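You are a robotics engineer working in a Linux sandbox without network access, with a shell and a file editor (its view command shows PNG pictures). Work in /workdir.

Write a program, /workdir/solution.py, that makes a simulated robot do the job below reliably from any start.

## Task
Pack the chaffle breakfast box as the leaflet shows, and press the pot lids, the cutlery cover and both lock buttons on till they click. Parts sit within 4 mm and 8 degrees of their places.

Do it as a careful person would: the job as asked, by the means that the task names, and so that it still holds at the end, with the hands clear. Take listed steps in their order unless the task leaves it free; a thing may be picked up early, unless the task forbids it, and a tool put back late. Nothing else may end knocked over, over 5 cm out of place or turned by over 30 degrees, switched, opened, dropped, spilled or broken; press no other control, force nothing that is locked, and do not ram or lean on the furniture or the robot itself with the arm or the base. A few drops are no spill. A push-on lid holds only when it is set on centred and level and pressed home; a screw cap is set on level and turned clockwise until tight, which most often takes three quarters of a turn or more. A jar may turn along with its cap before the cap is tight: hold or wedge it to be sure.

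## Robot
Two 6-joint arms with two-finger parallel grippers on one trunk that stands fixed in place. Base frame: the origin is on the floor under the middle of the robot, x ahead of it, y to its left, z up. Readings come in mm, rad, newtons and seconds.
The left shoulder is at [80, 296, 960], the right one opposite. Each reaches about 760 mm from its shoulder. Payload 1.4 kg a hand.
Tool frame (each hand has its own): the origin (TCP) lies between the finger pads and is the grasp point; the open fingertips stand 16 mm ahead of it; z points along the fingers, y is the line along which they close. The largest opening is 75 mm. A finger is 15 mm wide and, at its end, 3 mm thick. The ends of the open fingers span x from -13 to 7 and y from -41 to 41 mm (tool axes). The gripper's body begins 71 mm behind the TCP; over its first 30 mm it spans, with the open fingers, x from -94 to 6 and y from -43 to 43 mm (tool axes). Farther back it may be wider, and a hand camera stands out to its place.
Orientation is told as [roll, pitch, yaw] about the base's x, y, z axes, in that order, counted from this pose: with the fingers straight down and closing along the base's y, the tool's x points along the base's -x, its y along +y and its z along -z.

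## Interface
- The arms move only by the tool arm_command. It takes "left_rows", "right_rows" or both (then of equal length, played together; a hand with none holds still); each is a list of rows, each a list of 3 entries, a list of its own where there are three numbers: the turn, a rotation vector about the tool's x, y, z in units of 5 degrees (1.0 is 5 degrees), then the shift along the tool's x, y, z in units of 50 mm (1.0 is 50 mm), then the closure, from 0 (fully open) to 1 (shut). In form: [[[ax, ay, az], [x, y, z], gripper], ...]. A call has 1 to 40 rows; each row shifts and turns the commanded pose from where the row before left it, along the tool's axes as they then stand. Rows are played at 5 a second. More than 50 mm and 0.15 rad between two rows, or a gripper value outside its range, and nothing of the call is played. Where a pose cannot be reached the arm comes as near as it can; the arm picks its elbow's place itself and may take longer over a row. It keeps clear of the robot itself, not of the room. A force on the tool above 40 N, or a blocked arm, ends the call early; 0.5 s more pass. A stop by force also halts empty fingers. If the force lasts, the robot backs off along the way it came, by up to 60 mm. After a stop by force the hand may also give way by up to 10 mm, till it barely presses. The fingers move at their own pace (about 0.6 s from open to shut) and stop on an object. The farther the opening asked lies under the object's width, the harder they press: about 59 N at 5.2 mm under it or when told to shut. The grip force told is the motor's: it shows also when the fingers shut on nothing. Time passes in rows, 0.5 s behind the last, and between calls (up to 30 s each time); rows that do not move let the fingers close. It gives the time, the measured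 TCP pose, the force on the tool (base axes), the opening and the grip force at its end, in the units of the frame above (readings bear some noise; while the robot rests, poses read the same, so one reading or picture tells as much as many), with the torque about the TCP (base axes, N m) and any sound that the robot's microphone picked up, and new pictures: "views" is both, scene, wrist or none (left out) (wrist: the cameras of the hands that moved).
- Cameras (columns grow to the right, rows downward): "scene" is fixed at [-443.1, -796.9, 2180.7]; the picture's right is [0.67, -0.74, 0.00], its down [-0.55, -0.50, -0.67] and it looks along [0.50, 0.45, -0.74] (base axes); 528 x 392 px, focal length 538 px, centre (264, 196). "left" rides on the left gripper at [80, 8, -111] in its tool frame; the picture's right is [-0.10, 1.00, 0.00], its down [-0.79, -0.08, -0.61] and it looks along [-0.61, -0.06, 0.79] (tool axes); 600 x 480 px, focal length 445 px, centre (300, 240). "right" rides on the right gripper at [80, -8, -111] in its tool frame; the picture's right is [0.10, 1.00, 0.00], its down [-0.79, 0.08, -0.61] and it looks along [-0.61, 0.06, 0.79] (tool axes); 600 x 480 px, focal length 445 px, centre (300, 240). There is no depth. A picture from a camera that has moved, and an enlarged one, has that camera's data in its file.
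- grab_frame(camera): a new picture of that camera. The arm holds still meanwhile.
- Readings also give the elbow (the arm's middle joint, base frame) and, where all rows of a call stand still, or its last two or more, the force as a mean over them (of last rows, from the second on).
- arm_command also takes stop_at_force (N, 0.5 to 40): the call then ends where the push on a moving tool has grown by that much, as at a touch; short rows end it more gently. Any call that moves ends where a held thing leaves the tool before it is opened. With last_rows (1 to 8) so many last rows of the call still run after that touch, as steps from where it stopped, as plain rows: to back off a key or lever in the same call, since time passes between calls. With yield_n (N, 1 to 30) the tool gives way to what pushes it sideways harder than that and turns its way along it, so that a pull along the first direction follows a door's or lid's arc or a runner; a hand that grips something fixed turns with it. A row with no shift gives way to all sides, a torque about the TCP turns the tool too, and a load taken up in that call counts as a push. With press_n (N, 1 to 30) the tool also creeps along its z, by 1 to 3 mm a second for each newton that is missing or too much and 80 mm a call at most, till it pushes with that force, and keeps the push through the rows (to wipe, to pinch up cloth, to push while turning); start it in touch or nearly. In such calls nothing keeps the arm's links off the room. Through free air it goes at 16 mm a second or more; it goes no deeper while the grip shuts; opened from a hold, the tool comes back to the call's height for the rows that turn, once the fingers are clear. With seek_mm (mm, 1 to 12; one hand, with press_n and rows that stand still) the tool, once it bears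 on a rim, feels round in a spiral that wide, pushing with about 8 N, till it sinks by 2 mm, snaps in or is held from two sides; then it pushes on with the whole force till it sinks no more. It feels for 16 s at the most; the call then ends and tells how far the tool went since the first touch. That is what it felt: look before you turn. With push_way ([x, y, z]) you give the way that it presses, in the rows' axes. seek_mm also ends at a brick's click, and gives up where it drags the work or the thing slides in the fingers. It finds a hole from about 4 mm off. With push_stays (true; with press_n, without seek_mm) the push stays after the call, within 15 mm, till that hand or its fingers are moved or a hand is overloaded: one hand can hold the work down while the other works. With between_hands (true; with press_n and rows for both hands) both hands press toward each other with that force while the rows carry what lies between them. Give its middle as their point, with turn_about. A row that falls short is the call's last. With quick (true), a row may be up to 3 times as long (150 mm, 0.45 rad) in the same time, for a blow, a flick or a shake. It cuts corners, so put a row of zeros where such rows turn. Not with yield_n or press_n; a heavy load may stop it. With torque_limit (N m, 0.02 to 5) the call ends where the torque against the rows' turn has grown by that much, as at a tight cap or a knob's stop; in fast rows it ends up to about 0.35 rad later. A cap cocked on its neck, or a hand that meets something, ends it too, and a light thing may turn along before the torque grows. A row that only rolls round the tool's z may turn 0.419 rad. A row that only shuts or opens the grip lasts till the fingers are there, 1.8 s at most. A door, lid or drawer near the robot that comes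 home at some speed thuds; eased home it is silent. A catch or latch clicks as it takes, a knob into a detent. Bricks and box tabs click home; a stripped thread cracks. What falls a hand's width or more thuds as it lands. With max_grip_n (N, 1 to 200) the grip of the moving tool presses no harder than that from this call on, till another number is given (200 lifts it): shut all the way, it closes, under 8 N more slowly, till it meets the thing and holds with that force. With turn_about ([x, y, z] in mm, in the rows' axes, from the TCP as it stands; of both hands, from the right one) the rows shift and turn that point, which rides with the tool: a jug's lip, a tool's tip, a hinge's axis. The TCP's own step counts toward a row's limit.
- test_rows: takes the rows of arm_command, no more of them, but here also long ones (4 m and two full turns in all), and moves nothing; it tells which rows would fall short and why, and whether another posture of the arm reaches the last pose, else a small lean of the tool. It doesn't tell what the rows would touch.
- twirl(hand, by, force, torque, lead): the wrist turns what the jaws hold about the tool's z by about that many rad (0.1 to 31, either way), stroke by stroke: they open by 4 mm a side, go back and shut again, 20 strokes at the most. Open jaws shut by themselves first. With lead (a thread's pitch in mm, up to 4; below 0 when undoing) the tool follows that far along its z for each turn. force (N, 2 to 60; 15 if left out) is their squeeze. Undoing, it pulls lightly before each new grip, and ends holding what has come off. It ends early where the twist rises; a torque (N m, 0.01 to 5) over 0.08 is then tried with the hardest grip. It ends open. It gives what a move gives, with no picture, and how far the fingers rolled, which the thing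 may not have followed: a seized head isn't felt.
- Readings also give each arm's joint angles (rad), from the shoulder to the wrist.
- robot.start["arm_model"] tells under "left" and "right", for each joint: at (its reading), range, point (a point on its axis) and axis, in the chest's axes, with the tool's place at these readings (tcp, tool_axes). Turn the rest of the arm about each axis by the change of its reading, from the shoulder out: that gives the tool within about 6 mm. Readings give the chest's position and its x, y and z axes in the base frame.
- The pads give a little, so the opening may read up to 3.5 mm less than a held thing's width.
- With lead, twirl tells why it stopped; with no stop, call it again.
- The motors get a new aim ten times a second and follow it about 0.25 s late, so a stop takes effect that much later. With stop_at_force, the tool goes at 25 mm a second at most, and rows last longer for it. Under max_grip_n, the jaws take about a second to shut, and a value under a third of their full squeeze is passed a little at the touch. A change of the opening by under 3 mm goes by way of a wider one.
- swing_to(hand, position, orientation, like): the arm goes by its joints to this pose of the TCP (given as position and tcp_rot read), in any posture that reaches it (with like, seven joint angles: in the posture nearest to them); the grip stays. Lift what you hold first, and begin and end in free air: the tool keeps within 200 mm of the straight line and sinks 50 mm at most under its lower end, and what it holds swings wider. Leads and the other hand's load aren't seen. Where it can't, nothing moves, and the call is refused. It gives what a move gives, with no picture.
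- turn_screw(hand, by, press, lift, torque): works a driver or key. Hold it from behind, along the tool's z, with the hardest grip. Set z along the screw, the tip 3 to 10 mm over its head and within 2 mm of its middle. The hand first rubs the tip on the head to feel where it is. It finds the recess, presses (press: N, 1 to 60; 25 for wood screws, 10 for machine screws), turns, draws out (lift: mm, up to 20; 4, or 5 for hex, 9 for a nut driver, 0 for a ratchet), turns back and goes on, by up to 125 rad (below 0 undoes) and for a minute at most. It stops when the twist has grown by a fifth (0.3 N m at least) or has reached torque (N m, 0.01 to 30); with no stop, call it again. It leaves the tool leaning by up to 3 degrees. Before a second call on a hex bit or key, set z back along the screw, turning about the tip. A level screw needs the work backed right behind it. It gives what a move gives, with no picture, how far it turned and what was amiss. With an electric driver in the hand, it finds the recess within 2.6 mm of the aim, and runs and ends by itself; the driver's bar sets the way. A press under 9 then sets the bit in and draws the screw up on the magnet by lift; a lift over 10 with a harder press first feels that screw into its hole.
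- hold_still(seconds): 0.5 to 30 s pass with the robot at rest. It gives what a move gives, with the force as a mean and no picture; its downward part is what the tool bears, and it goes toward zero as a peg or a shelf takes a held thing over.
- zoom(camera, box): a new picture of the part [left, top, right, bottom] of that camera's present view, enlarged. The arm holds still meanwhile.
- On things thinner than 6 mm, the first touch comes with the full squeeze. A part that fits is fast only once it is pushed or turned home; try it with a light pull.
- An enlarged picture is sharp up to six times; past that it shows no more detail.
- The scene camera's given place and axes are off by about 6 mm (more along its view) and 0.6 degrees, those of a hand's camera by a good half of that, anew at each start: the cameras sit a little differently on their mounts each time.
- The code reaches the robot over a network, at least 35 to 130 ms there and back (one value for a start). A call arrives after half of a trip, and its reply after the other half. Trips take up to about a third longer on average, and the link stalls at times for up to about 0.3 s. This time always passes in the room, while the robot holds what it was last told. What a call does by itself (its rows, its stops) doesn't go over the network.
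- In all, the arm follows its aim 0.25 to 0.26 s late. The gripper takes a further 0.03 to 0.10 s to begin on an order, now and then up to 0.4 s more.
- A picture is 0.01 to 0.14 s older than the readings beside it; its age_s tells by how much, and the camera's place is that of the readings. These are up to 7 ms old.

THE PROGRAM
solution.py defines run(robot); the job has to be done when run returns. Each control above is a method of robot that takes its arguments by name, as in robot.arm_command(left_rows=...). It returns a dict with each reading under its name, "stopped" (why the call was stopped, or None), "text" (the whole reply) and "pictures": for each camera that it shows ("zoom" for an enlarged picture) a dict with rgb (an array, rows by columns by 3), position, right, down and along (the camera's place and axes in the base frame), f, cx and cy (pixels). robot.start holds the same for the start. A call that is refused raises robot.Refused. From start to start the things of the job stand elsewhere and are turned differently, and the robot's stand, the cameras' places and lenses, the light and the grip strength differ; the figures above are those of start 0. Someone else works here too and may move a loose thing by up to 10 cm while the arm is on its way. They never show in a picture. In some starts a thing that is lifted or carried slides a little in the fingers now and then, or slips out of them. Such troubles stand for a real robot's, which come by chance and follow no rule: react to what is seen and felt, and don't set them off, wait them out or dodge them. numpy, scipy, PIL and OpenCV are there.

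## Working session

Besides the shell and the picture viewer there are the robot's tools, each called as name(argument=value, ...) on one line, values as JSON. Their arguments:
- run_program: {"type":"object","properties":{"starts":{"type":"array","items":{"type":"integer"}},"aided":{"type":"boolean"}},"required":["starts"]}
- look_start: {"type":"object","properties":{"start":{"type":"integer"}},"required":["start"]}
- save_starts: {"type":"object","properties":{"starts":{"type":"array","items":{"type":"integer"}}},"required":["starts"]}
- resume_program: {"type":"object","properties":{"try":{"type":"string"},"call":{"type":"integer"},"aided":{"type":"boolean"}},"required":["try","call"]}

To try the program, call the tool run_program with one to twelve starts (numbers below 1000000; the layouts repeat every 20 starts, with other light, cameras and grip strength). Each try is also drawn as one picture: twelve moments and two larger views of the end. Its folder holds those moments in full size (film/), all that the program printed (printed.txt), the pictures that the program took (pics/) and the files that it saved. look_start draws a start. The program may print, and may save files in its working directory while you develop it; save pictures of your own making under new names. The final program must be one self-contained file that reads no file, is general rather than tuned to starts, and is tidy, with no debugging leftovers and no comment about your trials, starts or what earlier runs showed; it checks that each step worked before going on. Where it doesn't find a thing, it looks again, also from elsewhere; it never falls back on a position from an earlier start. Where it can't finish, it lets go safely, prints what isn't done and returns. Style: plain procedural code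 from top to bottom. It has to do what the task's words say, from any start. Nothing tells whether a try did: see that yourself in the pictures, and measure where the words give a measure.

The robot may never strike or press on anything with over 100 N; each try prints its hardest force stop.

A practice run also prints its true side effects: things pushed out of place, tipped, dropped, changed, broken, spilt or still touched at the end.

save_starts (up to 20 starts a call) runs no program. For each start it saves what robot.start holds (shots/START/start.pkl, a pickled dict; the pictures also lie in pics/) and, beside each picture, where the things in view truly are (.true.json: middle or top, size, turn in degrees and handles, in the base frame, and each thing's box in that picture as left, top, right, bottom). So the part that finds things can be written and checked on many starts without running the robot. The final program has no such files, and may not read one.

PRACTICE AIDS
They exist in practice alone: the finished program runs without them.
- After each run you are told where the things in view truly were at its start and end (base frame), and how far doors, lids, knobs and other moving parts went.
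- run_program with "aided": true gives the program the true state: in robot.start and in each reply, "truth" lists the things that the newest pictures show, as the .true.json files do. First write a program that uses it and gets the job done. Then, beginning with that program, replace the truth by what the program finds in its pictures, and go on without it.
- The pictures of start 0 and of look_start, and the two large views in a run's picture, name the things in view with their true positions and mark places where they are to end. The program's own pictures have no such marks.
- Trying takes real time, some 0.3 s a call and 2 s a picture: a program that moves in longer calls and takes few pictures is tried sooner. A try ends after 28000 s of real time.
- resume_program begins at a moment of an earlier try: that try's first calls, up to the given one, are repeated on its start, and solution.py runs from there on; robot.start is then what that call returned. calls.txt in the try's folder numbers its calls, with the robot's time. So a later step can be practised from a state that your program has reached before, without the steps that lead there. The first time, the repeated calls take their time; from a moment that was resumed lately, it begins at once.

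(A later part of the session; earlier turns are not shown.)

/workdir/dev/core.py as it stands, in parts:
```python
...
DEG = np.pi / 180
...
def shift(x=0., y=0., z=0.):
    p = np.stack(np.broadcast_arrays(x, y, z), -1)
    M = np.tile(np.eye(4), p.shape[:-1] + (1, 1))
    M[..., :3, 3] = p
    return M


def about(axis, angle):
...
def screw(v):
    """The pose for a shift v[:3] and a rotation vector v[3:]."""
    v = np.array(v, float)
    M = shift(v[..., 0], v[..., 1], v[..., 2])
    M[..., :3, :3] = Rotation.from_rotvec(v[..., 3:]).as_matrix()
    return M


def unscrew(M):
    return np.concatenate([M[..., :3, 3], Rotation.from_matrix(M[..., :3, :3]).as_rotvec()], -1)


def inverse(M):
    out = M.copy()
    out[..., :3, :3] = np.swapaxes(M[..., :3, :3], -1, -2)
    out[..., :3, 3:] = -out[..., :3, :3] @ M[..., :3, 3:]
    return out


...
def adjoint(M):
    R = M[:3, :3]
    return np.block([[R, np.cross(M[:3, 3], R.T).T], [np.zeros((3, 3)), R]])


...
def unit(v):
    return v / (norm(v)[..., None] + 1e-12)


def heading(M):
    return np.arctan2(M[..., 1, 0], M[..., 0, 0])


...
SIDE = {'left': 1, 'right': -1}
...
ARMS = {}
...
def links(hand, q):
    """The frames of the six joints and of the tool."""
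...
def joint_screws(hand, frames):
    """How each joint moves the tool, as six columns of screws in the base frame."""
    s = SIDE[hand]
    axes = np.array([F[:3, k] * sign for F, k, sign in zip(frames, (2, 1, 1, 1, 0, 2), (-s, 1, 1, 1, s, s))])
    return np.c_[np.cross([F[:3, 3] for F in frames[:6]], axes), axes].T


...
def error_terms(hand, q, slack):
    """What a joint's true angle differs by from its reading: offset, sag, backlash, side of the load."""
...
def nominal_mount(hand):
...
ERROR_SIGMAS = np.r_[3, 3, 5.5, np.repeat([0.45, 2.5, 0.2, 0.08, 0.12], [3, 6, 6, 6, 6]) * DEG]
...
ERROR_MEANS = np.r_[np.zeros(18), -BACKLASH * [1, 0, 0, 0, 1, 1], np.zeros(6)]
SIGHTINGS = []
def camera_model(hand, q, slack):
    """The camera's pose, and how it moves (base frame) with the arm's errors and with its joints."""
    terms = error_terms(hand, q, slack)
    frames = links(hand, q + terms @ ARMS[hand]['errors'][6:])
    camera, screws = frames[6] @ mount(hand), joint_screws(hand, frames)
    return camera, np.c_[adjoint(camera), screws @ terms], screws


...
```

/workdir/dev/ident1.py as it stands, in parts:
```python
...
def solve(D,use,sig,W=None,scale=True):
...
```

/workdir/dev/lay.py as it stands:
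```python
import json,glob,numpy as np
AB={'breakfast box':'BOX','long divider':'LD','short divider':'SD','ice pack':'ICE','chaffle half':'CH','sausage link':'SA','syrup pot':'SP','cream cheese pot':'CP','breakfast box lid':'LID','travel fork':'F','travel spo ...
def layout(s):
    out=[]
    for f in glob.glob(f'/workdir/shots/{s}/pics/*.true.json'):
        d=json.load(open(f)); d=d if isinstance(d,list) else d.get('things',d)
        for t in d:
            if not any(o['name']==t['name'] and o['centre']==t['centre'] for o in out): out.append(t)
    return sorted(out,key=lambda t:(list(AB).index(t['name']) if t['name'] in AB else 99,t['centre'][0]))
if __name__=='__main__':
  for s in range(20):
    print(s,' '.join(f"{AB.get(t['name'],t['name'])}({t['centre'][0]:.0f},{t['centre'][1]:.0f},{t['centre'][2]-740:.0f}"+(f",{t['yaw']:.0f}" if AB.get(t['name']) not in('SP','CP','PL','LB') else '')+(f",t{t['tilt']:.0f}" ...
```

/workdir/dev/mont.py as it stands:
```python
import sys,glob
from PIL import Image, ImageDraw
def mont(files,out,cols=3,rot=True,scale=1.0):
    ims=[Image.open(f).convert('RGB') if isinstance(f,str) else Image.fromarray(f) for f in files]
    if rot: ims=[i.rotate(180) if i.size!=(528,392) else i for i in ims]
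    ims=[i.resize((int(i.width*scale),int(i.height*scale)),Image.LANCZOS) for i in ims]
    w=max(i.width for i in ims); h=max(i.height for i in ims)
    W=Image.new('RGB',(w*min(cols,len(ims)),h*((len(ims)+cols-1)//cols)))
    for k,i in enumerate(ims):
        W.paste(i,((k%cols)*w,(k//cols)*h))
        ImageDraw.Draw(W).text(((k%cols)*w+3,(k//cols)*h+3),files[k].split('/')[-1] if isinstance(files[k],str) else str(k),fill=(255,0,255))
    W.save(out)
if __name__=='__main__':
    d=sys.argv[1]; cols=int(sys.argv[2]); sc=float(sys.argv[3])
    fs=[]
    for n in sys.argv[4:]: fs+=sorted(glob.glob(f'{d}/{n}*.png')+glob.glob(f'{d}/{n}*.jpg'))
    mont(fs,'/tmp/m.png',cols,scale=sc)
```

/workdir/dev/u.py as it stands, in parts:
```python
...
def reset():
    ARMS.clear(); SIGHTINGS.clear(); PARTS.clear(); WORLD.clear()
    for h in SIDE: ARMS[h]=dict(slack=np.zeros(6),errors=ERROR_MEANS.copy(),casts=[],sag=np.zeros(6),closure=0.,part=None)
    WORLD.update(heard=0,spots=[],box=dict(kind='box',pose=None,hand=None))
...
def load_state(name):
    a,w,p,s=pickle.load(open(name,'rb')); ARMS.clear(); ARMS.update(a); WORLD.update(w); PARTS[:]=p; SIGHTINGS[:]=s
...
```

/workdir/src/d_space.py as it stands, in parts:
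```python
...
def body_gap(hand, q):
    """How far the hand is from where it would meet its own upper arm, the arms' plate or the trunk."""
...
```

run_program(starts=[0,1,2,4,5,6,7,8,10], aided=true)

```text
start 0: the program ran to its end; ended at 111 s after 74 calls; force stops 0; side effects: none; picture: runs/013_start0/film.png
truly, at the start (base frame, mm): breakfast box middle [571.0, 8.0, 778.0], turned -94.0 degrees; long divider middle [729.0, 254.0, 775.0], turned -118.0 degrees; short divider middle [701.0, 269.0, 775.0], turned -118.0 degrees; short divider middle [673.0, 285.0, 775.0], turned -118.0 degrees; ice pack middle [613.0, 460.0, 766.0], turned -78.0 degrees; chaffle half middle [434.0, 163.0, 768.0], turned 118.0 degrees; chaffle half middle [551.0, 385.0, 763.0], turned -179.0 degrees; chaffle half middle [555.0, 273.0, 746.0], turned -71.0 degrees; chaffle half middle [333.0, 328.0, 763.0], turned 76.0 degrees; sausage link middle [375.0, 517.0, 750.0], turned -45.0 degrees; sausage link middle [688.0, 450.0, 750.0], turned 55.0 degrees; cream cheese pot middle [437.0, 53.0, 759.0], turned 82.0 degrees; breakfast box lid middle [595.0, -306.0, 748.0], turned -89.0 degrees; travel fork middle [400.0, -338.0, 744.0], turned -94.0 degrees; travel spoon middle [340.0, -366.0, 744.0], turned -82.0 degrees; pot lid middle [345.0, 89.0, 745.0], turned 102.0 degrees
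truly, at the end (base frame, mm): breakfast box middle [571.0, 8.0, 778.0], turned -94.0 degrees; long divider middle [729.0, 254.0, 775.0], turned -118.0 degrees; short divider middle [701.0, 269.0, 775.0], turned -118.0 degrees; short divider middle [673.0, 285.0, 775.0], turned -118.0 degrees; ice pack middle [613.0, 460.0, 766.0], turned -78.0 degrees; chaffle half middle [434.0, 163.0, 768.0], turned 118.0 degrees; chaffle half middle [551.0, 385.0, 763.0], turned -179.0 degrees; chaffle half middle [555.0, 273.0, 746.0], turned -71.0 degrees; chaffle half middle [333.0, 328.0, 763.0], turned 76.0 degrees; sausage link middle [375.0, 517.0, 750.0], turned -45.0 degrees; sausage link middle [688.0, 450.0, 750.0], turned 55.0 degrees; syrup pot middle [364.0, -37.0, 759.0], turned 80.0 degrees; cream cheese pot middle [437.0, 53.0, 759.0], turned 82.0 degrees; breakfast box lid middle [595.0, -306.0, 748.0], turned -89.0 degrees; travel fork middle [400.0, -338.0, 744.0], turned -94.0 degrees; travel spoon middle [340.0, -366.0, 744.0], turned -82.0 degrees
34 [564.71  -3.39 740.11] real 193.2174208164215

start 1: the program ran to its end; ended at 103 s after 76 calls; force stops 0; side effects: none; picture: runs/013_start1/film.png
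truly, at the start (base frame, mm): breakfast box middle [579.0, 3.0, 778.0], turned -91.0 degrees; long divider middle [660.0, 260.0, 775.0], turned -90.0 degrees; short divider middle [628.0, 260.0, 775.0], turned -90.0 degrees; short divider middle [596.0, 260.0, 775.0], turned -90.0 degrees; ice pack middle [743.0, 340.0, 766.0], turned -177.0 degrees; chaffle half middle [758.0, 228.0, 763.0], turned 85.0 degrees; chaffle half middle [547.0, 210.0, 763.0], turned 82.0 degrees; chaffle half middle [328.0, 200.0, 763.0], turned -65.0 degrees; sausage link middle [332.0, 74.0, 750.0], turned -87.0 degrees; sausage link middle [604.0, 529.0, 750.0], turned -179.0 degrees; syrup pot middle [387.0, 93.0, 759.0], turned -135.0 degrees; cream cheese pot middle [340.0, -95.0, 759.0], turned -96.0 degrees; breakfast box lid middle [591.0, -303.0, 748.0], turned -90.0 degrees; travel fork middle [384.0, -381.0, 744.0], turned -89.0 degrees; travel spoon middle [339.0, -430.0, 744.0], turned 87.0 degrees; pot lid middle [443.0, -3.0, 745.0], turned -69.0 degrees
truly, at the end (base frame, mm): breakfast box middle [579.0, 3.0, 778.0], turned -91.0 degrees; long divider middle [660.0, 260.0, 775.0], turned -90.0 degrees; short divider middle [628.0, 260.0, 775.0], turned -90.0 degrees; short divider middle [596.0, 260.0, 775.0], turned -90.0 degrees; ice pack middle [743.0, 340.0, 766.0], turned -177.0 degrees; chaffle half middle [758.0, 228.0, 763.0], turned 85.0 degrees; chaffle half middle [547.0, 210.0, 763.0], turned 82.0 degrees; sausage link middle [332.0, 74.0, 750.0], turned -87.0 degrees; sausage link middle [604.0, 529.0, 750.0], turned -179.0 degrees; syrup pot middle [387.0, 93.0, 759.0], turned -135.0 degrees; cream cheese pot middle [340.0, -95.0, 759.0], turned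 -96.0 degrees; breakfast box lid middle [591.0, -303.0, 748.0], turned -90.0 degrees; travel fork middle [384.0, -381.0, 744.0], turned -89.0 degrees; travel spoon middle [339.0, -430.0, 744.0], turned 87.0 degrees; pot lid middle [443.0, -3.0, 745.0], turned -69.0 degrees; pot lid middle [439.0, -142.0, 745.0], turned 95.0 degrees
35 [584.27  -4.85 739.96] real 185.20403409004211

start 2: the program ran to its end; ended at 104 s after 74 calls; force stops 0; side effects: none; picture: runs/013_start2/film.png
truly, at the start (base frame, mm): breakfast box middle [563.0, -110.0, 778.0], turned -90.0 degrees; long divider middle [745.0, 158.0, 775.0], turned -79.0 degrees; short divider middle [713.0, 152.0, 775.0], turned -79.0 degrees; short divider middle [682.0, 146.0, 775.0], turned -79.0 degrees; ice pack middle [675.0, 291.0, 766.0], turned 119.0 degrees; chaffle half middle [401.0, 253.0, 769.0], turned -141.0 degrees; chaffle half middle [328.0, 308.0, 763.0], turned 79.0 degrees; chaffle half middle [332.0, 146.0, 763.0], turned 100.0 degrees; chaffle half middle [753.0, 307.0, 763.0], turned 61.0 degrees; sausage link middle [485.0, 367.0, 759.0], turned 43.0 degrees; sausage link middle [506.0, 239.0, 750.0], turned 178.0 degrees; syrup pot middle [431.0, 16.0, 759.0], turned -121.0 degrees; cream cheese pot middle [387.0, -48.0, 759.0], turned -85.0 degrees; breakfast box lid middle [598.0, -400.0, 748.0], turned -90.0 degrees; travel fork middle [370.0, -448.0, 744.0], turned -118.0 degrees; travel spoon middle [383.0, -189.0, 744.0], turned 9.0 degrees
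truly, at the end (base frame, mm): breakfast box middle [563.0, -110.0, 778.0], turned -90.0 degrees; long divider middle [745.0, 158.0, 775.0], turned -79.0 degrees; short divider middle [713.0, 152.0, 775.0], turned -79.0 degrees; short divider middle [682.0, 146.0, 775.0], turned -79.0 degrees; ice pack middle [675.0, 291.0, 766.0], turned 119.0 degrees; chaffle half middle [401.0, 253.0, 769.0], turned -141.0 degrees; chaffle half middle [328.0, 308.0, 763.0], turned 79.0 degrees; chaffle half middle [332.0, 146.0, 763.0], turned 100.0 degrees; chaffle half middle [753.0, 307.0, 763.0], turned 61.0 degrees; sausage link middle [485.0, 367.0, 759.0], turned 43.0 degrees; sausage link middle [506.0, 239.0, 750.0], turned 178.0 degrees; syrup pot middle [431.0, 16.0, 759.0], turned -121.0 degrees; cream cheese pot middle [387.0, -48.0, 759.0], turned -85.0 degrees; breakfast box lid middle [598.0, -400.0, 748.0], turned -90.0 degrees; travel fork middle [370.0, -448.0, 744.0], turned -118.0 degrees; travel spoon middle [383.0, -189.0, 744.0], turned 9.0 degrees
34 [ 560.09 -121.72  739.99] real 185.3607518672943

start 4: the program ran to its end; ended at 107 s after 78 calls; force stops 0; side effects: none; picture: runs/013_start4/film.png
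truly, at the start (base frame, mm): breakfast box middle [558.0, 10.0, 778.0], turned -90.0 degrees; long divider middle [660.0, 260.0, 775.0], turned -90.0 degrees; short divider middle [628.0, 260.0, 775.0], turned -90.0 degrees; short divider middle [596.0, 260.0, 775.0], turned -90.0 degrees; ice pack middle [808.0, 367.0, 766.0], turned -125.0 degrees; chaffle half middle [395.0, 144.0, 768.0], turned 68.0 degrees; chaffle half middle [524.0, 374.0, 763.0], turned 72.0 degrees; chaffle half middle [751.0, 248.0, 763.0], turned -61.0 degrees; chaffle half middle [492.0, 500.0, 763.0], turned 20.0 degrees; sausage link middle [341.0, 378.0, 750.0], turned 39.0 degrees; sausage link middle [628.0, 472.0, 750.0], turned 172.0 degrees; syrup pot middle [343.0, 257.0, 759.0], turned -134.0 degrees; cream cheese pot middle [325.0, -85.0, 759.0], turned -162.0 degrees; breakfast box lid middle [598.0, -300.0, 748.0], turned -90.0 degrees; travel fork middle [399.0, -410.0, 744.0], turned -170.0 degrees; travel spoon middle [348.0, -263.0, 744.0], turned -80.0 degrees
truly, at the end (base frame, mm): breakfast box middle [558.0, 10.0, 778.0], turned -90.0 degrees; long divider middle [660.0, 260.0, 775.0], turned -90.0 degrees; short divider middle [628.0, 260.0, 775.0], turned -90.0 degrees; ice pack middle [808.0, 367.0, 766.0], turned -125.0 degrees; chaffle half middle [395.0, 144.0, 768.0], turned 68.0 degrees; chaffle half middle [524.0, 374.0, 763.0], turned 72.0 degrees; chaffle half middle [751.0, 248.0, 763.0], turned -61.0 degrees; chaffle half middle [492.0, 500.0, 763.0], turned 20.0 degrees; sausage link middle [341.0, 378.0, 750.0], turned 39.0 degrees; sausage link middle [628.0, 472.0, 750.0], turned 172.0 degrees; syrup pot middle [343.0, 257.0, 759.0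], turned -134.0 degrees; cream cheese pot middle [325.0, -85.0, 759.0], turned -162.0 degrees; breakfast box lid middle [598.0, -300.0, 748.0], turned -90.0 degrees; travel fork middle [399.0, -410.0, 744.0], turned -170.0 degrees; travel spoon middle [348.0, -263.0, 744.0], turned -80.0 degrees; pot lid middle [391.0, 52.0, 745.0], turned 16.0 degrees
36 [549.87  13.42 740.13] real 189.32063508033752

start 5: the program ran to its end; ended at 107 s after 76 calls; force stops 0; side effects: none; picture: runs/013_start5/film.png
truly, at the start (base frame, mm): breakfast box middle [584.0, -93.0, 778.0], turned -84.0 degrees; long divider middle [708.0, 158.0, 775.0], turned -91.0 degrees; short divider middle [676.0, 158.0, 775.0], turned -91.0 degrees; short divider middle [644.0, 159.0, 775.0], turned -91.0 degrees; ice pack middle [606.0, 343.0, 766.0], turned 87.0 degrees; chaffle half middle [317.0, 174.0, 763.0], turned -92.0 degrees; chaffle half middle [579.0, 121.0, 763.0], turned 120.0 degrees; chaffle half middle [422.0, 209.0, 749.0], turned -29.0 degrees; chaffle half middle [534.0, 355.0, 763.0], turned 128.0 degrees; sausage link middle [690.0, 373.0, 750.0], turned -33.0 degrees; sausage link middle [340.0, 320.0, 750.0], turned 34.0 degrees; syrup pot middle [400.0, -28.0, 759.0], turned 178.0 degrees; cream cheese pot middle [401.0, -87.0, 759.0], turned 97.0 degrees; breakfast box lid middle [595.0, -403.0, 748.0], turned -89.0 degrees; travel fork middle [394.0, -466.0, 744.0], turned -83.0 degrees; travel spoon middle [333.0, -470.0, 744.0], turned 103.0 degrees
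truly, at the end (base frame, mm): breakfast box middle [584.0, -93.0, 778.0], turned -84.0 degrees; long divider middle [708.0, 158.0, 775.0], turned -91.0 degrees; short divider middle [676.0, 158.0, 775.0], turned -91.0 degrees; short divider middle [644.0, 159.0, 775.0], turned -91.0 degrees; ice pack middle [606.0, 343.0, 766.0], turned 87.0 degrees; chaffle half middle [317.0, 174.0, 763.0], turned -92.0 degrees; chaffle half middle [579.0, 121.0, 763.0], turned 120.0 degrees; chaffle half middle [422.0, 209.0, 749.0], turned -29.0 degrees; chaffle half middle [534.0, 355.0, 763.0], turned 128.0 degrees; sausage link middle [690.0, 373.0, 750.0], turned -33.0 degrees; sausage link middle [340.0, 320.0, 750.0], turned 34.0 degrees; syrup pot middle [400.0, -28.0, 759.0], turned 178.0 degrees; cream cheese pot middle [401.0, -87.0, 759.0], turned 97.0 degrees; breakfast box lid middle [595.0, -403.0, 748.0], turned -89.0 degrees; travel fork middle [394.0, -466.0, 744.0], turned -83.0 degrees; travel spoon middle [333.0, -470.0, 744.0], turned 103.0 degrees
35 [570.87 -84.23 740.13] real 192.2591598033905

start 6: the program ran to its end; ended at 111 s after 77 calls; force stops 0; side effects: none; picture: runs/013_start6/film.png
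truly, at the start (base frame, mm): breakfast box middle [578.0, 1.0, 778.0], turned -85.0 degrees; long divider middle [670.0, 250.0, 775.0], turned -84.0 degrees; short divider middle [638.0, 247.0, 775.0], turned -84.0 degrees; short divider middle [607.0, 243.0, 775.0], turned -84.0 degrees; ice pack middle [601.0, 481.0, 766.0], turned -43.0 degrees; chaffle half middle [357.0, 311.0, 763.0], turned 7.0 degrees; chaffle half middle [392.0, 153.0, 763.0], turned 178.0 degrees; chaffle half middle [778.0, 141.0, 763.0], turned 77.0 degrees; chaffle half middle [523.0, 460.0, 763.0], turned 105.0 degrees; sausage link middle [529.0, 351.0, 750.0], turned -52.0 degrees; syrup pot middle [423.0, 74.0, 759.0], turned 50.0 degrees; cream cheese pot middle [352.0, 4.0, 759.0], turned -95.0 degrees; breakfast box lid middle [598.0, -300.0, 748.0], turned -90.0 degrees; travel fork middle [313.0, -379.0, 744.0], turned -85.0 degrees; travel spoon middle [379.0, -323.0, 744.0], turned -99.0 degrees; pot lid middle [405.0, -183.0, 745.0], turned -116.0 degrees
truly, at the end (base frame, mm): breakfast box middle [578.0, 1.0, 778.0], turned -85.0 degrees; long divider middle [670.0, 250.0, 775.0], turned -84.0 degrees; short divider middle [638.0, 247.0, 775.0], turned -84.0 degrees; short divider middle [607.0, 243.0, 775.0], turned -84.0 degrees; ice pack middle [601.0, 481.0, 766.0], turned -43.0 degrees; chaffle half middle [392.0, 153.0, 763.0], turned 178.0 degrees; chaffle half middle [778.0, 141.0, 763.0], turned 77.0 degrees; sausage link middle [695.0, 397.0, 750.0], turned -13.0 degrees; sausage link middle [529.0, 351.0, 750.0], turned -52.0 degrees; syrup pot middle [423.0, 74.0, 759.0], turned 50.0 degrees; cream cheese pot middle [352.0, 4.0, 759.0], turned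 -95.0 degrees; breakfast box lid middle [598.0, -300.0, 748.0], turned -90.0 degrees; travel fork middle [313.0, -379.0, 744.0], turned -85.0 degrees; travel spoon middle [379.0, -323.0, 744.0], turned -99.0 degrees; pot lid middle [405.0, -183.0, 745.0], turned -116.0 degrees; pot lid middle [390.0, -61.0, 745.0], turned -91.0 degrees
35 [577.06  -4.65 739.84] real 194.24433612823486

start 7: the program ran to its end; ended at 113 s after 74 calls; force stops 0; side effects: none; picture: runs/013_start7/film.png
truly, at the start (base frame, mm): breakfast box middle [564.0, -3.0, 778.0], turned -88.0 degrees; long divider middle [631.0, 238.0, 775.0], turned -65.0 degrees; short divider middle [602.0, 225.0, 775.0], turned -65.0 degrees; short divider middle [573.0, 211.0, 775.0], turned -65.0 degrees; ice pack middle [716.0, 284.0, 766.0], turned 117.0 degrees; chaffle half middle [333.0, 170.0, 763.0], turned -95.0 degrees; chaffle half middle [346.0, 308.0, 763.0], turned -109.0 degrees; chaffle half middle [466.0, 391.0, 772.0], turned 110.0 degrees; chaffle half middle [529.0, 431.0, 763.0], turned -82.0 degrees; sausage link middle [692.0, 484.0, 750.0], turned -10.0 degrees; syrup pot middle [407.0, 12.0, 759.0], turned -124.0 degrees; cream cheese pot middle [462.0, -184.0, 759.0], turned -87.0 degrees; breakfast box lid middle [598.0, -300.0, 748.0], turned -90.0 degrees; travel fork middle [389.0, -342.0, 744.0], turned -90.0 degrees; travel spoon middle [326.0, -350.0, 744.0], turned -93.0 degrees; pot lid middle [353.0, -212.0, 745.0], turned -69.0 degrees
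truly, at the end (base frame, mm): breakfast box middle [564.0, -3.0, 778.0], turned -88.0 degrees; long divider middle [631.0, 238.0, 775.0], turned -65.0 degrees; short divider middle [602.0, 225.0, 775.0], turned -65.0 degrees; short divider middle [573.0, 211.0, 775.0], turned -65.0 degrees; ice pack middle [716.0, 284.0, 766.0], turned 117.0 degrees; chaffle half middle [333.0, 170.0, 763.0], turned -95.0 degrees; chaffle half middle [466.0, 391.0, 772.0], turned 110.0 degrees; chaffle half middle [529.0, 431.0, 763.0], turned -82.0 degrees; syrup pot middle [407.0, 12.0, 759.0], turned -124.0 degrees; cream cheese pot middle [462.0, -184.0, 759.0], turned -87.0 degrees; breakfast box lid middle [598.0, -300.0, 748.0], turned -90.0 degrees; travel fork middle [389.0, -342.0, 744.0], turned -90.0 degrees; travel spoon middle [326.0, -350.0, 744.0], turned -93.0 degrees; pot lid middle [353.0, -212.0, 745.0], turned -69.0 degrees; pot lid middle [334.0, 74.0, 745.0], turned -4.0 degrees; cutlery cover middle [460.0, -330.0, 746.0], turned -90.0 degrees
34 [566.57 -11.15 739.91] real 191.9890275001526

start 8: the program ran to its end; ended at 115 s after 76 calls; force stops 0; side effects: none; picture: runs/013_start8/film.png
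truly, at the start (base frame, mm): breakfast box middle [553.0, 3.0, 778.0], turned -87.0 degrees; long divider middle [653.0, 276.0, 775.0], turned -84.0 degrees; short divider middle [621.0, 272.0, 775.0], turned -84.0 degrees; short divider middle [589.0, 269.0, 775.0], turned -84.0 degrees; ice pack middle [775.0, 154.0, 766.0], turned 62.0 degrees; chaffle half middle [485.0, 393.0, 772.0], turned 136.0 degrees; chaffle half middle [465.0, 251.0, 770.0], turned -101.0 degrees; chaffle half middle [775.0, 309.0, 763.0], turned 61.0 degrees; chaffle half middle [332.0, 158.0, 763.0], turned 86.0 degrees; sausage link middle [349.0, 470.0, 750.0], turned 88.0 degrees; sausage link middle [359.0, 337.0, 750.0], turned 90.0 degrees; syrup pot middle [414.0, -23.0, 759.0], turned 101.0 degrees; cream cheese pot middle [335.0, -33.0, 759.0], turned 56.0 degrees; breakfast box lid middle [598.0, -300.0, 748.0], turned -90.0 degrees; travel fork middle [322.0, -370.0, 744.0], turned -86.0 degrees; travel spoon middle [386.0, -310.0, 744.0], turned -84.0 degrees
truly, at the end (base frame, mm): breakfast box middle [553.0, 3.0, 778.0], turned -87.0 degrees; long divider middle [653.0, 276.0, 775.0], turned -84.0 degrees; short divider middle [621.0, 272.0, 775.0], turned -84.0 degrees; short divider middle [589.0, 269.0, 775.0], turned -84.0 degrees; ice pack middle [775.0, 154.0, 766.0], turned 62.0 degrees; chaffle half middle [485.0, 393.0, 772.0], turned 136.0 degrees; chaffle half middle [465.0, 251.0, 770.0], turned -101.0 degrees; chaffle half middle [775.0, 309.0, 763.0], turned 61.0 degrees; chaffle half middle [332.0, 158.0, 763.0], turned 86.0 degrees; syrup pot middle [414.0, -23.0, 759.0], turned 101.0 degrees; cream cheese pot middle [335.0, -33.0, 759.0],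 turned 56.0 degrees; breakfast box lid middle [598.0, -300.0, 748.0], turned -90.0 degrees; travel fork middle [322.0, -370.0, 744.0], turned -86.0 degrees; travel spoon middle [386.0, -310.0, 744.0], turned -84.0 degrees; pot lid middle [392.0, 125.0, 745.0], turned 118.0 degrees; pot lid middle [349.0, 46.0, 745.0], turned 20.0 degrees
35 [556.06  18.9  739.96] real 200.73274683952332

start 10: the program ran to its end; ended at 114 s after 74 calls; force stops 0; side effects: none; picture: runs/013_start10/film.png
truly, at the start (base frame, mm): breakfast box middle [573.0, -96.0, 778.0], turned -95.0 degrees; long divider middle [636.0, 196.0, 775.0], turned -102.0 degrees; short divider middle [605.0, 203.0, 775.0], turned -102.0 degrees; short divider middle [573.0, 210.0, 775.0], turned -102.0 degrees; ice pack middle [784.0, 276.0, 766.0], turned -152.0 degrees; chaffle half middle [438.0, 141.0, 770.0], turned -99.0 degrees; chaffle half middle [414.0, 327.0, 772.0], turned -13.0 degrees; chaffle half middle [719.0, 86.0, 763.0], turned 131.0 degrees; sausage link middle [324.0, 290.0, 750.0], turned 24.0 degrees; sausage link middle [533.0, 365.0, 750.0], turned -53.0 degrees; syrup pot middle [433.0, -158.0, 759.0], turned -164.0 degrees; cream cheese pot middle [391.0, -28.0, 759.0], turned -173.0 degrees; breakfast box lid middle [598.0, -400.0, 748.0], turned -90.0 degrees; travel fork middle [396.0, -478.0, 744.0], turned -89.0 degrees; travel spoon middle [353.0, -450.0, 744.0], turned -90.0 degrees; pot lid middle [365.0, -177.0, 745.0], turned -21.0 degrees
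truly, at the end (base frame, mm): breakfast box middle [573.0, -96.0, 778.0], turned -95.0 degrees; long divider middle [636.0, 196.0, 775.0], turned -102.0 degrees; short divider middle [605.0, 203.0, 775.0], turned -102.0 degrees; short divider middle [573.0, 210.0, 775.0], turned -102.0 degrees; ice pack middle [784.0, 276.0, 766.0], turned -152.0 degrees; chaffle half middle [438.0, 141.0, 770.0], turned -99.0 degrees; chaffle half middle [414.0, 327.0, 772.0], turned -13.0 degrees; chaffle half middle [719.0, 86.0, 763.0], turned 131.0 degrees; sausage link middle [324.0, 290.0, 750.0], turned 24.0 degrees; sausage link middle [533.0, 365.0, 750.0], turned -53.0 degrees; syrup pot middle [433.0, -158.0, 759.0], turned -164.0 degrees; cream cheese pot middle [391.0, -28.0, 759.0], turned -173.0 degrees; breakfast box lid middle [598.0, -400.0, 748.0], turned -90.0 degrees; travel fork middle [396.0, -478.0, 744.0], turned -89.0 degrees; travel spoon middle [353.0, -450.0, 744.0], turned -90.0 degrees; pot lid middle [365.0, -177.0, 745.0], turned -21.0 degrees
34 [571.51 -99.23 739.98] real 194.2980933189392
```

```bash
cd /workdir/dev
cat > t7.py <<'E'
from u import *
import glob
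from scipy.optimize import least_squares
from lay import layout
for d in sorted(glob.glob('../runs/009_*')+glob.glob('../runs/013_*')):
    reset(); load_state(d+'/state.pkl'); s=int(d.split('start')[1]); tb=layout(s)[0]
    Bt=shift(*tb['centre'][:2],740)@about(2,tb['yaw']*DEG)
    for hand in SIDE:
        S=[x for x in SIGHTINGS if x[0]==hand]
        def res(p):
            ARMS[hand]['errors']=p[:30]; B=Bt@screw(p[30:]); out=[]
            for _,q,slack,k,seen,spread in S:
                cam,_,bj=camera_model(hand,q,slack); L=adjoint(inverse(B))@bj
                out.append(np.linalg.solve(np.linalg.cholesky(spread+L@L.T*(0.05*DEG)**2),unscrew(inverse(B)@cam@seen)))
            sig=ERROR_SIGMAS.copy(); sig[6]=1e-5
            return np.r_[np.concatenate(out),(p[:30]-ERROR_MEANS)/sig]
        p0=np.r_[ARMS[hand]['errors'],np.zeros(6)]; p0[6]=0
        r=least_squares(res,p0,x_scale=np.r_[ERROR_SIGMAS,1,1,1,.01,.01,.01],max_nfev=8,loss='soft_l1',f_scale=2); p=r.x
        sd=np.sqrt(np.diag(np.linalg.inv(r.jac.T@r.jac)))
        B=Bt@screw(p[30:]); J1=np.array([60,300*SIDE[hand]]); e=unit(Bt[:2,3]-J1); t=np.array([-e[1],e[0]])
        D=B[:2,3]-Bt[:2,3]
        print(s,hand[0],'chi %.0f'%(2*r.cost),'rad %.1f tan %.1f z %.1f'%(D@e,D@t,B[2,3]-740),'yaw %.1f'%((heading(B@inverse(Bt)))/DEG),'slope x,y',np.degrees(-B[:2,2]),'off',np.degrees(p[7:12]),'mz %.1f'%p[2],'sd',sd[30:33].round(1),np.degrees(sd[33:35]))
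E
python3 t7.py
```

```text
17 l chi 188 rad -0.7 tan -5.1 z -0.3 yaw -0.1 slope x,y [ 0.09 -0.02] off [ 1.13 -0.56  1.69  0.3   3.01] mz -1.6 sd [2.  2.4 4.8] [0.3  0.25]
17 r chi 21 rad -2.6 tan 2.8 z -2.1 yaw 0.4 slope x,y [-0.53  0.09] off [ 0.32 -0.28  0.51 -0.61 -1.63] mz -9.8 sd [0.8 1.4 2.4] [0.19 0.15]
3 l chi 166 rad 0.1 tan 1.6 z -0.0 yaw 0.2 slope x,y [-0.71 -0.9 ] off [ 0.03 -0.19 -0.7   1.39 -3.64] mz -3.0 sd [1.6 2.2 3.8] [0.3  0.22]
3 r chi 41 rad -10.0 tan 3.0 z -0.9 yaw -0.3 slope x,y [-0.36 -0.11] off [ 0.85 -0.62  3.9   1.06  0.84] mz 8.1 sd [1.3 2.  2.9] [0.22 0.17]
9 l chi 15 rad -2.1 tan -4.3 z -0.6 yaw -0.3 slope x,y [-0.66 -0.48] off [ 0.62  0.05  0.55 -0.08 -1.66] mz 2.3 sd [2.8 2.2 7.1] [0.33 0.36]
9 r chi 124 rad -0.4 tan -1.0 z -0.0 yaw -0.2 slope x,y [-0.06  0.05] off [ 0.53 -0.61  1.25  0.42 -3.1 ] mz 2.5 sd [0.9 1.8 3.9] [0.21 0.16]
0 l chi 24 rad -4.5 tan -0.6 z 6.0 yaw -0.3 slope x,y [-0.34 -0.26] off [ 0.09 -0.82  1.59 -0.09 -2.77] mz -5.4 sd [1.1 1.5 3.5] [0.24 0.16]
0 r chi 34 rad -6.9 tan 10.3 z -0.7 yaw -0.3 slope x,y [-0.32  0.63] off [ 1.14 -0.68  3.77 -0.16 -3.87] mz 1.4 sd [1.4 1.8 3.1] [0.23 0.18]
1 l chi 22 rad 4.4 tan 1.1 z -8.2 yaw -0.4 slope x,y [-1.07 -0.15] off [ 0.93 -0.1  -1.93 -0.03 -1.03] mz 2.5 sd [1.  1.5 3. ] [0.21 0.16]
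1 r chi 22 rad -0.4 tan -3.4 z -0.4 yaw -0.8 slope x,y [-0.37  0.21] off [ 0.15  0.03  0.17  1.4  -0.21] mz 0.4 sd [1.2 1.7 3.3] [0.25 0.16]
10 l chi 17 rad 0.9 tan 0.7 z 1.4 yaw 0.2 slope x,y [-0.07 -0.4 ] off [ 0.22  0.1  -0.2  -0.22 -3.67] mz -5.1 sd [1.3 1.9 4.1] [0.26 0.18]
10 r chi 33 rad -2.1 tan 1.3 z -1.0 yaw -0.1 slope x,y [-0.33  0.03] off [ 0.9  -1.06  2.1   0.98  2.41] mz -3.6 sd [1.1 1.8 2.9] [0.21 0.17]
2 l chi 43 rad 0.3 tan 0.7 z 0.0 yaw 0.1 slope x,y [-0.51 -0.36] off [-0.41  0.11 -1.3   0.17  0.58] mz -8.7 sd [1.6 1.9 3.9] [0.28 0.19]
2 r chi 58 rad -3.3 tan 4.1 z -0.8 yaw 0.5 slope x,y [-0.05 -0.09] off [ 0.8  -0.98  2.39 -0.81 -5.11] mz 9.7 sd [1.1 2.2 3.2] [0.23 0.22]
4 l chi 25 rad -12.6 tan -9.3 z -0.3 yaw 0.0 slope x,y [-0.73 -0.34] off [ 0.63 -0.67  3.73  0.18  0.89] mz 3.8 sd [1.1 1.7 3. ] [0.22 0.16]
4 r chi 38 rad -3.2 tan 4.3 z -0.0 yaw 0.1 slope x,y [-0.09  0.2 ] off [ 0.32 -0.25  1.4  -0.09 -1.31] mz 3.1 sd [1.2 1.7 2.9] [0.2  0.17]
5 l chi 196 rad -3.2 tan -10.4 z -0.5 yaw 0.8 slope x,y [ 0.74 -0.08] off [ 1.6  -0.8   4.76  0.15  2.38] mz 11.3 sd [2.3 2.5 4.7] [0.29 0.27]
5 r chi 86 rad -0.4 tan -0.2 z -0.0 yaw 0.0 slope x,y [0.26 0.2 ] off [ 0.12 -0.08  1.37  1.42  0.39] mz 0.6 sd [1.1 2.2 3.7] [0.32 0.19]
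6 l chi 35 rad -1.4 tan 2.9 z -2.5 yaw 0.2 slope x,y [-0.82 -0.42] off [ 0.74 -0.21 -0.57  1.24 -0.6 ] mz -4.6 sd [1.4 1.8 4.3] [0.25 0.18]
6 r chi 61 rad -0.6 tan 2.3 z -0.1 yaw -0.0 slope x,y [ 0.11 -0.14] off [ 1.03 -1.27  2.46  0.13  1.44] mz 2.8 sd [1.4 2.7 3.6] [0.28 0.19]
7 l chi 210 rad 0.5 tan 1.6 z -0.0 yaw 0.2 slope x,y [-0.79 -0.65] off [-0.77  0.85 -1.98  1.72  3.7 ] mz -4.7 sd [1.7 2.1 4. ] [0.27 0.21]
7 r chi 23 rad -4.3 tan 0.2 z -2.1 yaw -0.3 slope x,y [-0.49 -0.04] off [ 0.61 -0.05  0.79  1.07  2.32] mz -7.2 sd [1.3 2.  3.3] [0.24 0.16]
8 l chi 44 rad -1.5 tan -1.6 z 0.0 yaw -0.1 slope x,y [ 0.17 -0.05] off [ 0.72 -1.    1.3  -0.18 -4.09] mz 4.5 sd [1.2 1.6 3.2] [0.25 0.16]
8 r chi 296 rad 0.4 tan -1.3 z 0.1 yaw 0.3 slope x,y [-1.18  0.73] off [-0.86  1.   -3.23  1.28  0.84] mz -17.1 sd [2.  3.2 5.1] [0.33 0.26]
```

```bash
cd /workdir/dev; cat > t8.py <<'E'
from u import *
import glob,sys
from lay import layout
def chain(hand,q,G,m):
    s=SIDE[hand]
    pre=[shift(60,300*s,960),shift(20),shift(z=264),shift(245,0,60),shift(z=-74),np.eye(4)]
    rot=[about(2,-s*q[0]),about(1,q[1]),about(1,q[2]-np.pi/2),about(1,q[3]-np.pi/2),about(0,s*(q[4]-np.pi/2)),about(2,s*q[5])]
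    M=np.eye(4); F=[]
    for k in range(6):
        M=M@pre[k]@screw(G[k]); F.append(M); M=M@rot[k]
    T=M@shift(-44,0,-166.3)@about(1,np.pi)
    return F,T,T@nominal_mount(hand)@screw(m)
D=[]
for d in sorted(glob.glob('../runs/009_*')+glob.glob('../runs/013_*')):
    reset(); load_state(d+'/state.pkl'); s=int(d.split('start')[1]); tb=layout(s)[0]
    Bt=shift(*tb['centre'][:2],740)@about(2,tb['yaw']*DEG)
    for hand in SIDE: D.append((s,hand,Bt,[x for x in SIGHTINGS if x[0]==hand],ARMS[hand]['errors'].copy()))
# params: 36 G, 6 mount, 18 flex/slack/load, 6 box
def fit(d,sig,mean):
    s,hand,Bt,S,e=d; p=mean.copy()
    for it in range(4):
        H=np.diag(sig**-2); g=(mean-p)/sig**2; chi=0; ld=0; B=Bt@screw(p[60:]); R=[]
        for _,q,slack,k,seen,spread in S:
            terms=error_terms(hand,q,slack)[:,6:]; qq=q+terms@p[42:60]
            F,T,C=chain(hand,qq,p[:36].reshape(6,6),p[36:42]); L=adjoint(inverse(B)); sc=joint_screws(hand,links(hand,qq))
            J=np.c_[-L@np.hstack([adjoint(f) for f in F]+[adjoint(C),sc@terms]),np.eye(6)]
            miss=unscrew(inverse(B)@C@seen); V=spread+(L@sc)@(L@sc).T*(0.04*DEG)**2; W=np.linalg.inv(V); c=miss@W@miss
            if it>1: W=W/(1+c/30)
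            H+=J.T@W@J; g+=J.T@W@miss; chi+=30*np.log1p(c/30); R.append(miss)
        p=p+np.linalg.solve(H,g)
    ev=chi+(((p-mean)/sig)**2).sum()+np.linalg.slogdet(H*np.outer(sig,sig))[1]
    return p,np.diag(np.linalg.inv(H)),ev,chi,np.array(R)
if __name__=='__main__':
  U=np.r_[np.tile([1,1,1,DEG,DEG,DEG],7),np.full(18,DEG),1,1,1,DEG,DEG,DEG]
  sig=np.r_[np.tile([3,3,3,.5,.5,.5],6),3,3,5,.4,.4,.4,ERROR_SIGMAS[12:]/DEG,.3,.3,.2,.05,.05,.3]*U
  for i in(22,27,35): sig[i]=2*DEG
  mean=np.r_[np.zeros(42),ERROR_MEANS[12:],np.zeros(6)]
  for it in range(25):
    R=[fit(d,sig,mean) for d in D]; P=np.array([r[0] for r in R]); V=np.array([r[1] for r in R])
    new=np.sqrt((((P-mean)**2).sum(0)+1e-12*U**2)/np.maximum((1-V/sig**2).sum(0),1e-3))
    sig[:60]=np.clip(new,1e-3*U,20*U)[:60]
    if it%6==0: print(it,sum(r[2] for r in R),sum(r[3] for r in R))
  print((sig/U).reshape(-1,6)); print('means');print((P.mean(0)/U).reshape(-1,6))
  big=np.nonzero((sig/U>np.r_[np.tile([1,1,1,.2,.2,.2],7),np.full(24,9)]))[0]; print(big)
  for d,r in zip(D,R): print('%2d'%d[0],d[1][0],(r[0]/U)[big].round(1))
  print(np.corrcoef(P[:,big].T).round(1))
E
python3 t8.py
```

```text
0 3611.601656409471 335.09423528517357
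6 2778.0268982786984 555.7556127068221
12 2769.7409935342284 587.6770000425522
18 2768.2272333941046 593.3121566285644
24 2767.7496917247267 594.4898631413366
[[7.83 0.19 0.96 0.17 0.65 0.36]
 [0.06 0.02 0.88 0.05 0.87 0.21]
 [0.09 0.02 0.93 0.04 0.02 0.  ]
 [0.27 0.02 0.7  0.   2.2  0.  ]
 [0.   0.02 0.   1.01 0.   0.04]
 [0.01 0.11 0.   0.42 0.04 2.56]
 [2.27 2.28 4.75 0.31 0.1  0.28]
 [0.   0.   0.   0.21 0.   0.  ]
 [0.04 0.   0.   0.   0.01 0.  ]
 [0.   0.   0.   0.12 0.12 0.  ]
 [0.3  0.3  0.2  0.05 0.05 0.3 ]]
means
[[ 1.91  0.   -0.29  0.05 -0.56  0.02]
 [ 0.   -0.   -0.24  0.    0.78  0.01]
 [ 0.   -0.    0.56 -0.    0.    0.  ]
 [ 0.04 -0.    0.07 -0.    0.79 -0.  ]
 [-0.   -0.    0.   -0.1  -0.    0.01]
 [-0.   -0.01  0.    0.   -0.01 -0.08]
 [-0.42  0.87 -0.63 -0.25 -0.01 -0.02]
 [ 0.    0.    0.    0.15  0.    0.  ]
 [-0.1  -0.    0.   -0.   -0.05 -0.05]
 [ 0.    0.    0.    0.03  0.09  0.  ]
 [-0.01 -0.    0.01 -0.01 -0.01 -0.02]]
[ 0  4  5 10 11 22 27 33 35 36 37 38 39 41]
17 l [ 3.5 -1.3  0.6  1.6  0.2  2.  -0.4 -0.1  3.2 -1.6  1.7 -0.7 -0.2  0. ]
17 r [-1.  -0.4 -0.2  0.5 -0.1  0.3  0.5  0.1  1.5 -3.9 -2.  -8.  -0.2  0. ]
 3 l [-3.6 -0.3 -0.7  0.7 -0.2 -1.1  1.8  0.5 -3.6  2.4  2.9 -1.8 -0.4 -0.1]
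 3 r [10.3 -0.4  0.1  0.7  0.   3.6 -0.9 -0.1 -0.8  1.2  2.9  8.2 -0.3 -0.1]
 9 l [ 1.5 -0.7  0.   1.   0.   0.4 -0.   0.  -1.9 -0.   0.9  3.  -0.4 -0. ]
 9 r [ 4.6 -0.7  0.3  0.6  0.2  1.1 -0.7 -0.1  2.7 -2.4  1.7 -0.8 -0.2 -0.2]
 0 l [ 0.1 -0.4 -0.   0.5 -0.   0.6 -0.2  0.1 -2.8 -2.8 -1.5 -1.9 -0.2  0.2]
 0 r [13.  -0.6 -0.1  1.  -0.   3.7  0.1  0.   3.8 -2.7  0.3 -1.4  0.  -0.2]
 1 l [-9.3 -0.9  0.1  0.9  0.1 -2.  -0.   0.  -1.3  1.1  1.4  2.7 -0.2 -0.3]
 1 r [-1.  -0.4  0.4  0.5  0.1  0.1 -1.3 -0.2 -0.1 -3.3  1.9  0.8 -0.2 -0.4]
10 l [-1.5 -0.2 -0.1  0.6 -0.  -0.1 -0.2  0.1 -3.7  1.3  0.9 -4.5 -0.3  0.2]
10 r [ 2.5 -0.7 -0.   1.   0.   1.3 -0.8 -0.1 -2.2  2.6  1.4 -3.6 -0.1  0.3]
 2 l [-5.9 -0.4 -0.1  0.5 -0.  -1.6  0.4  0.1  0.6 -0.7 -2.7 -7.1 -0.6  0.1]
 2 r [ 7.3 -0.5 -0.2  0.7 -0.1  2.2  0.9  0.1  5.3 -0.2  3.3  7.6 -0.1  0.3]
 4 l [10.6 -0.7  0.1  1.   0.1  3.3  0.2  0.   0.9 -2.6  0.8  5.3  0.   0.3]
 4 r [ 5.  -0.3 -0.   0.5 -0.   1.3  0.1  0.   1.3  3.   3.6  2.3  0.  -0.3]
 5 l [18.9 -0.5  0.3  1.1  0.1  5.3 -0.4 -0.1  2.3 -1.6  3.3  2.5 -0.2  0.1]
 5 r [ 5.4 -0.3  0.3  0.5  0.1  1.9 -1.2 -0.2 -1.  -2.2  1.6 -1.9 -0.6 -0.6]
 6 l [-3.4 -1.3 -0.3  1.6 -0.1 -0.9  1.   0.2 -0.8  0.6  1.3 -1.5 -0.1 -0.1]
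 6 r [ 5.5 -0.5 -0.2  0.9 -0.1  1.7  0.2  0.1 -1.3  1.2 -3.2  0.9 -0.4  0.2]
 7 l [-10.5  -0.4  -0.4   0.4  -0.1  -2.4   2.1   0.3   3.7  -3.4   2.   -0.8  -0.3   0.2]
 7 r [ 1.5 -0.4  0.1  0.7  0.   0.6 -0.9 -0.1 -2.4  3.5 -0.3 -6.  -0.4 -0.2]
 8 l [ 6.5 -0.3 -0.1  0.5 -0.   1.3 -0.4  0.  -4.1  0.8  1.9  2.8 -0.3  0. ]
 8 r [-14.   -0.6   0.7   0.6   0.3  -3.6  -2.2  -0.3  -1.4  -0.4  -3.  -11.2  -0.4   0.2]
[[ 1.   0.1  0.1  0.3  0.1  1.  -0.1 -0.2  0.3 -0.1  0.4  0.6  0.3 -0.1]
 [ 0.1  1.  -0.3 -0.8 -0.3  0.1 -0.   0.1 -0.3  0.1 -0.  -0.  -0.4  0. ]
 [ 0.1 -0.3  1.   0.2  1.   0.2 -0.9 -0.9  0.1 -0.2 -0.1 -0.1 -0.  -0.2]
 [ 0.3 -0.8  0.2  1.   0.2  0.3  0.1 -0.   0.2  0.1  0.1  0.2  0.4  0.1]
 [ 0.1 -0.3  1.   0.2  1.   0.1 -0.8 -0.9  0.1 -0.3 -0.1 -0.1  0.  -0.1]
 [ 1.   0.1  0.2  0.3  0.1  1.  -0.1 -0.2  0.3 -0.1  0.4  0.6  0.4 -0.1]
 [-0.1 -0.  -0.9  0.1 -0.8 -0.1  1.   0.9  0.3 -0.   0.2  0.2  0.2  0.3]
 [-0.2  0.1 -0.9 -0.  -0.9 -0.2  0.9  1.  -0.1  0.1  0.1  0.1  0.1  0.2]
 [ 0.3 -0.3  0.1  0.2  0.1  0.3  0.3 -0.1  1.  -0.5  0.2  0.2  0.4  0. ]
 [-0.1  0.1 -0.2  0.1 -0.3 -0.1 -0.   0.1 -0.5  1.   0.2  0.1 -0.1 -0.1]
 [ 0.4 -0.  -0.1  0.1 -0.1  0.4  0.2  0.1  0.2  0.2  1.   0.7  0.3 -0.3]
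 [ 0.6 -0.  -0.1  0.2 -0.1  0.6  0.2  0.1  0.2  0.1  0.7  1.   0.3 -0.1]
 [ 0.3 -0.4 -0.   0.4  0.   0.4  0.2  0.1  0.4 -0.1  0.3  0.3  1.   0.1]
 [-0.1  0.  -0.2  0.1 -0.1 -0.1  0.3  0.2  0.  -0.1 -0.3 -0.1  0.1  1. ]]
```

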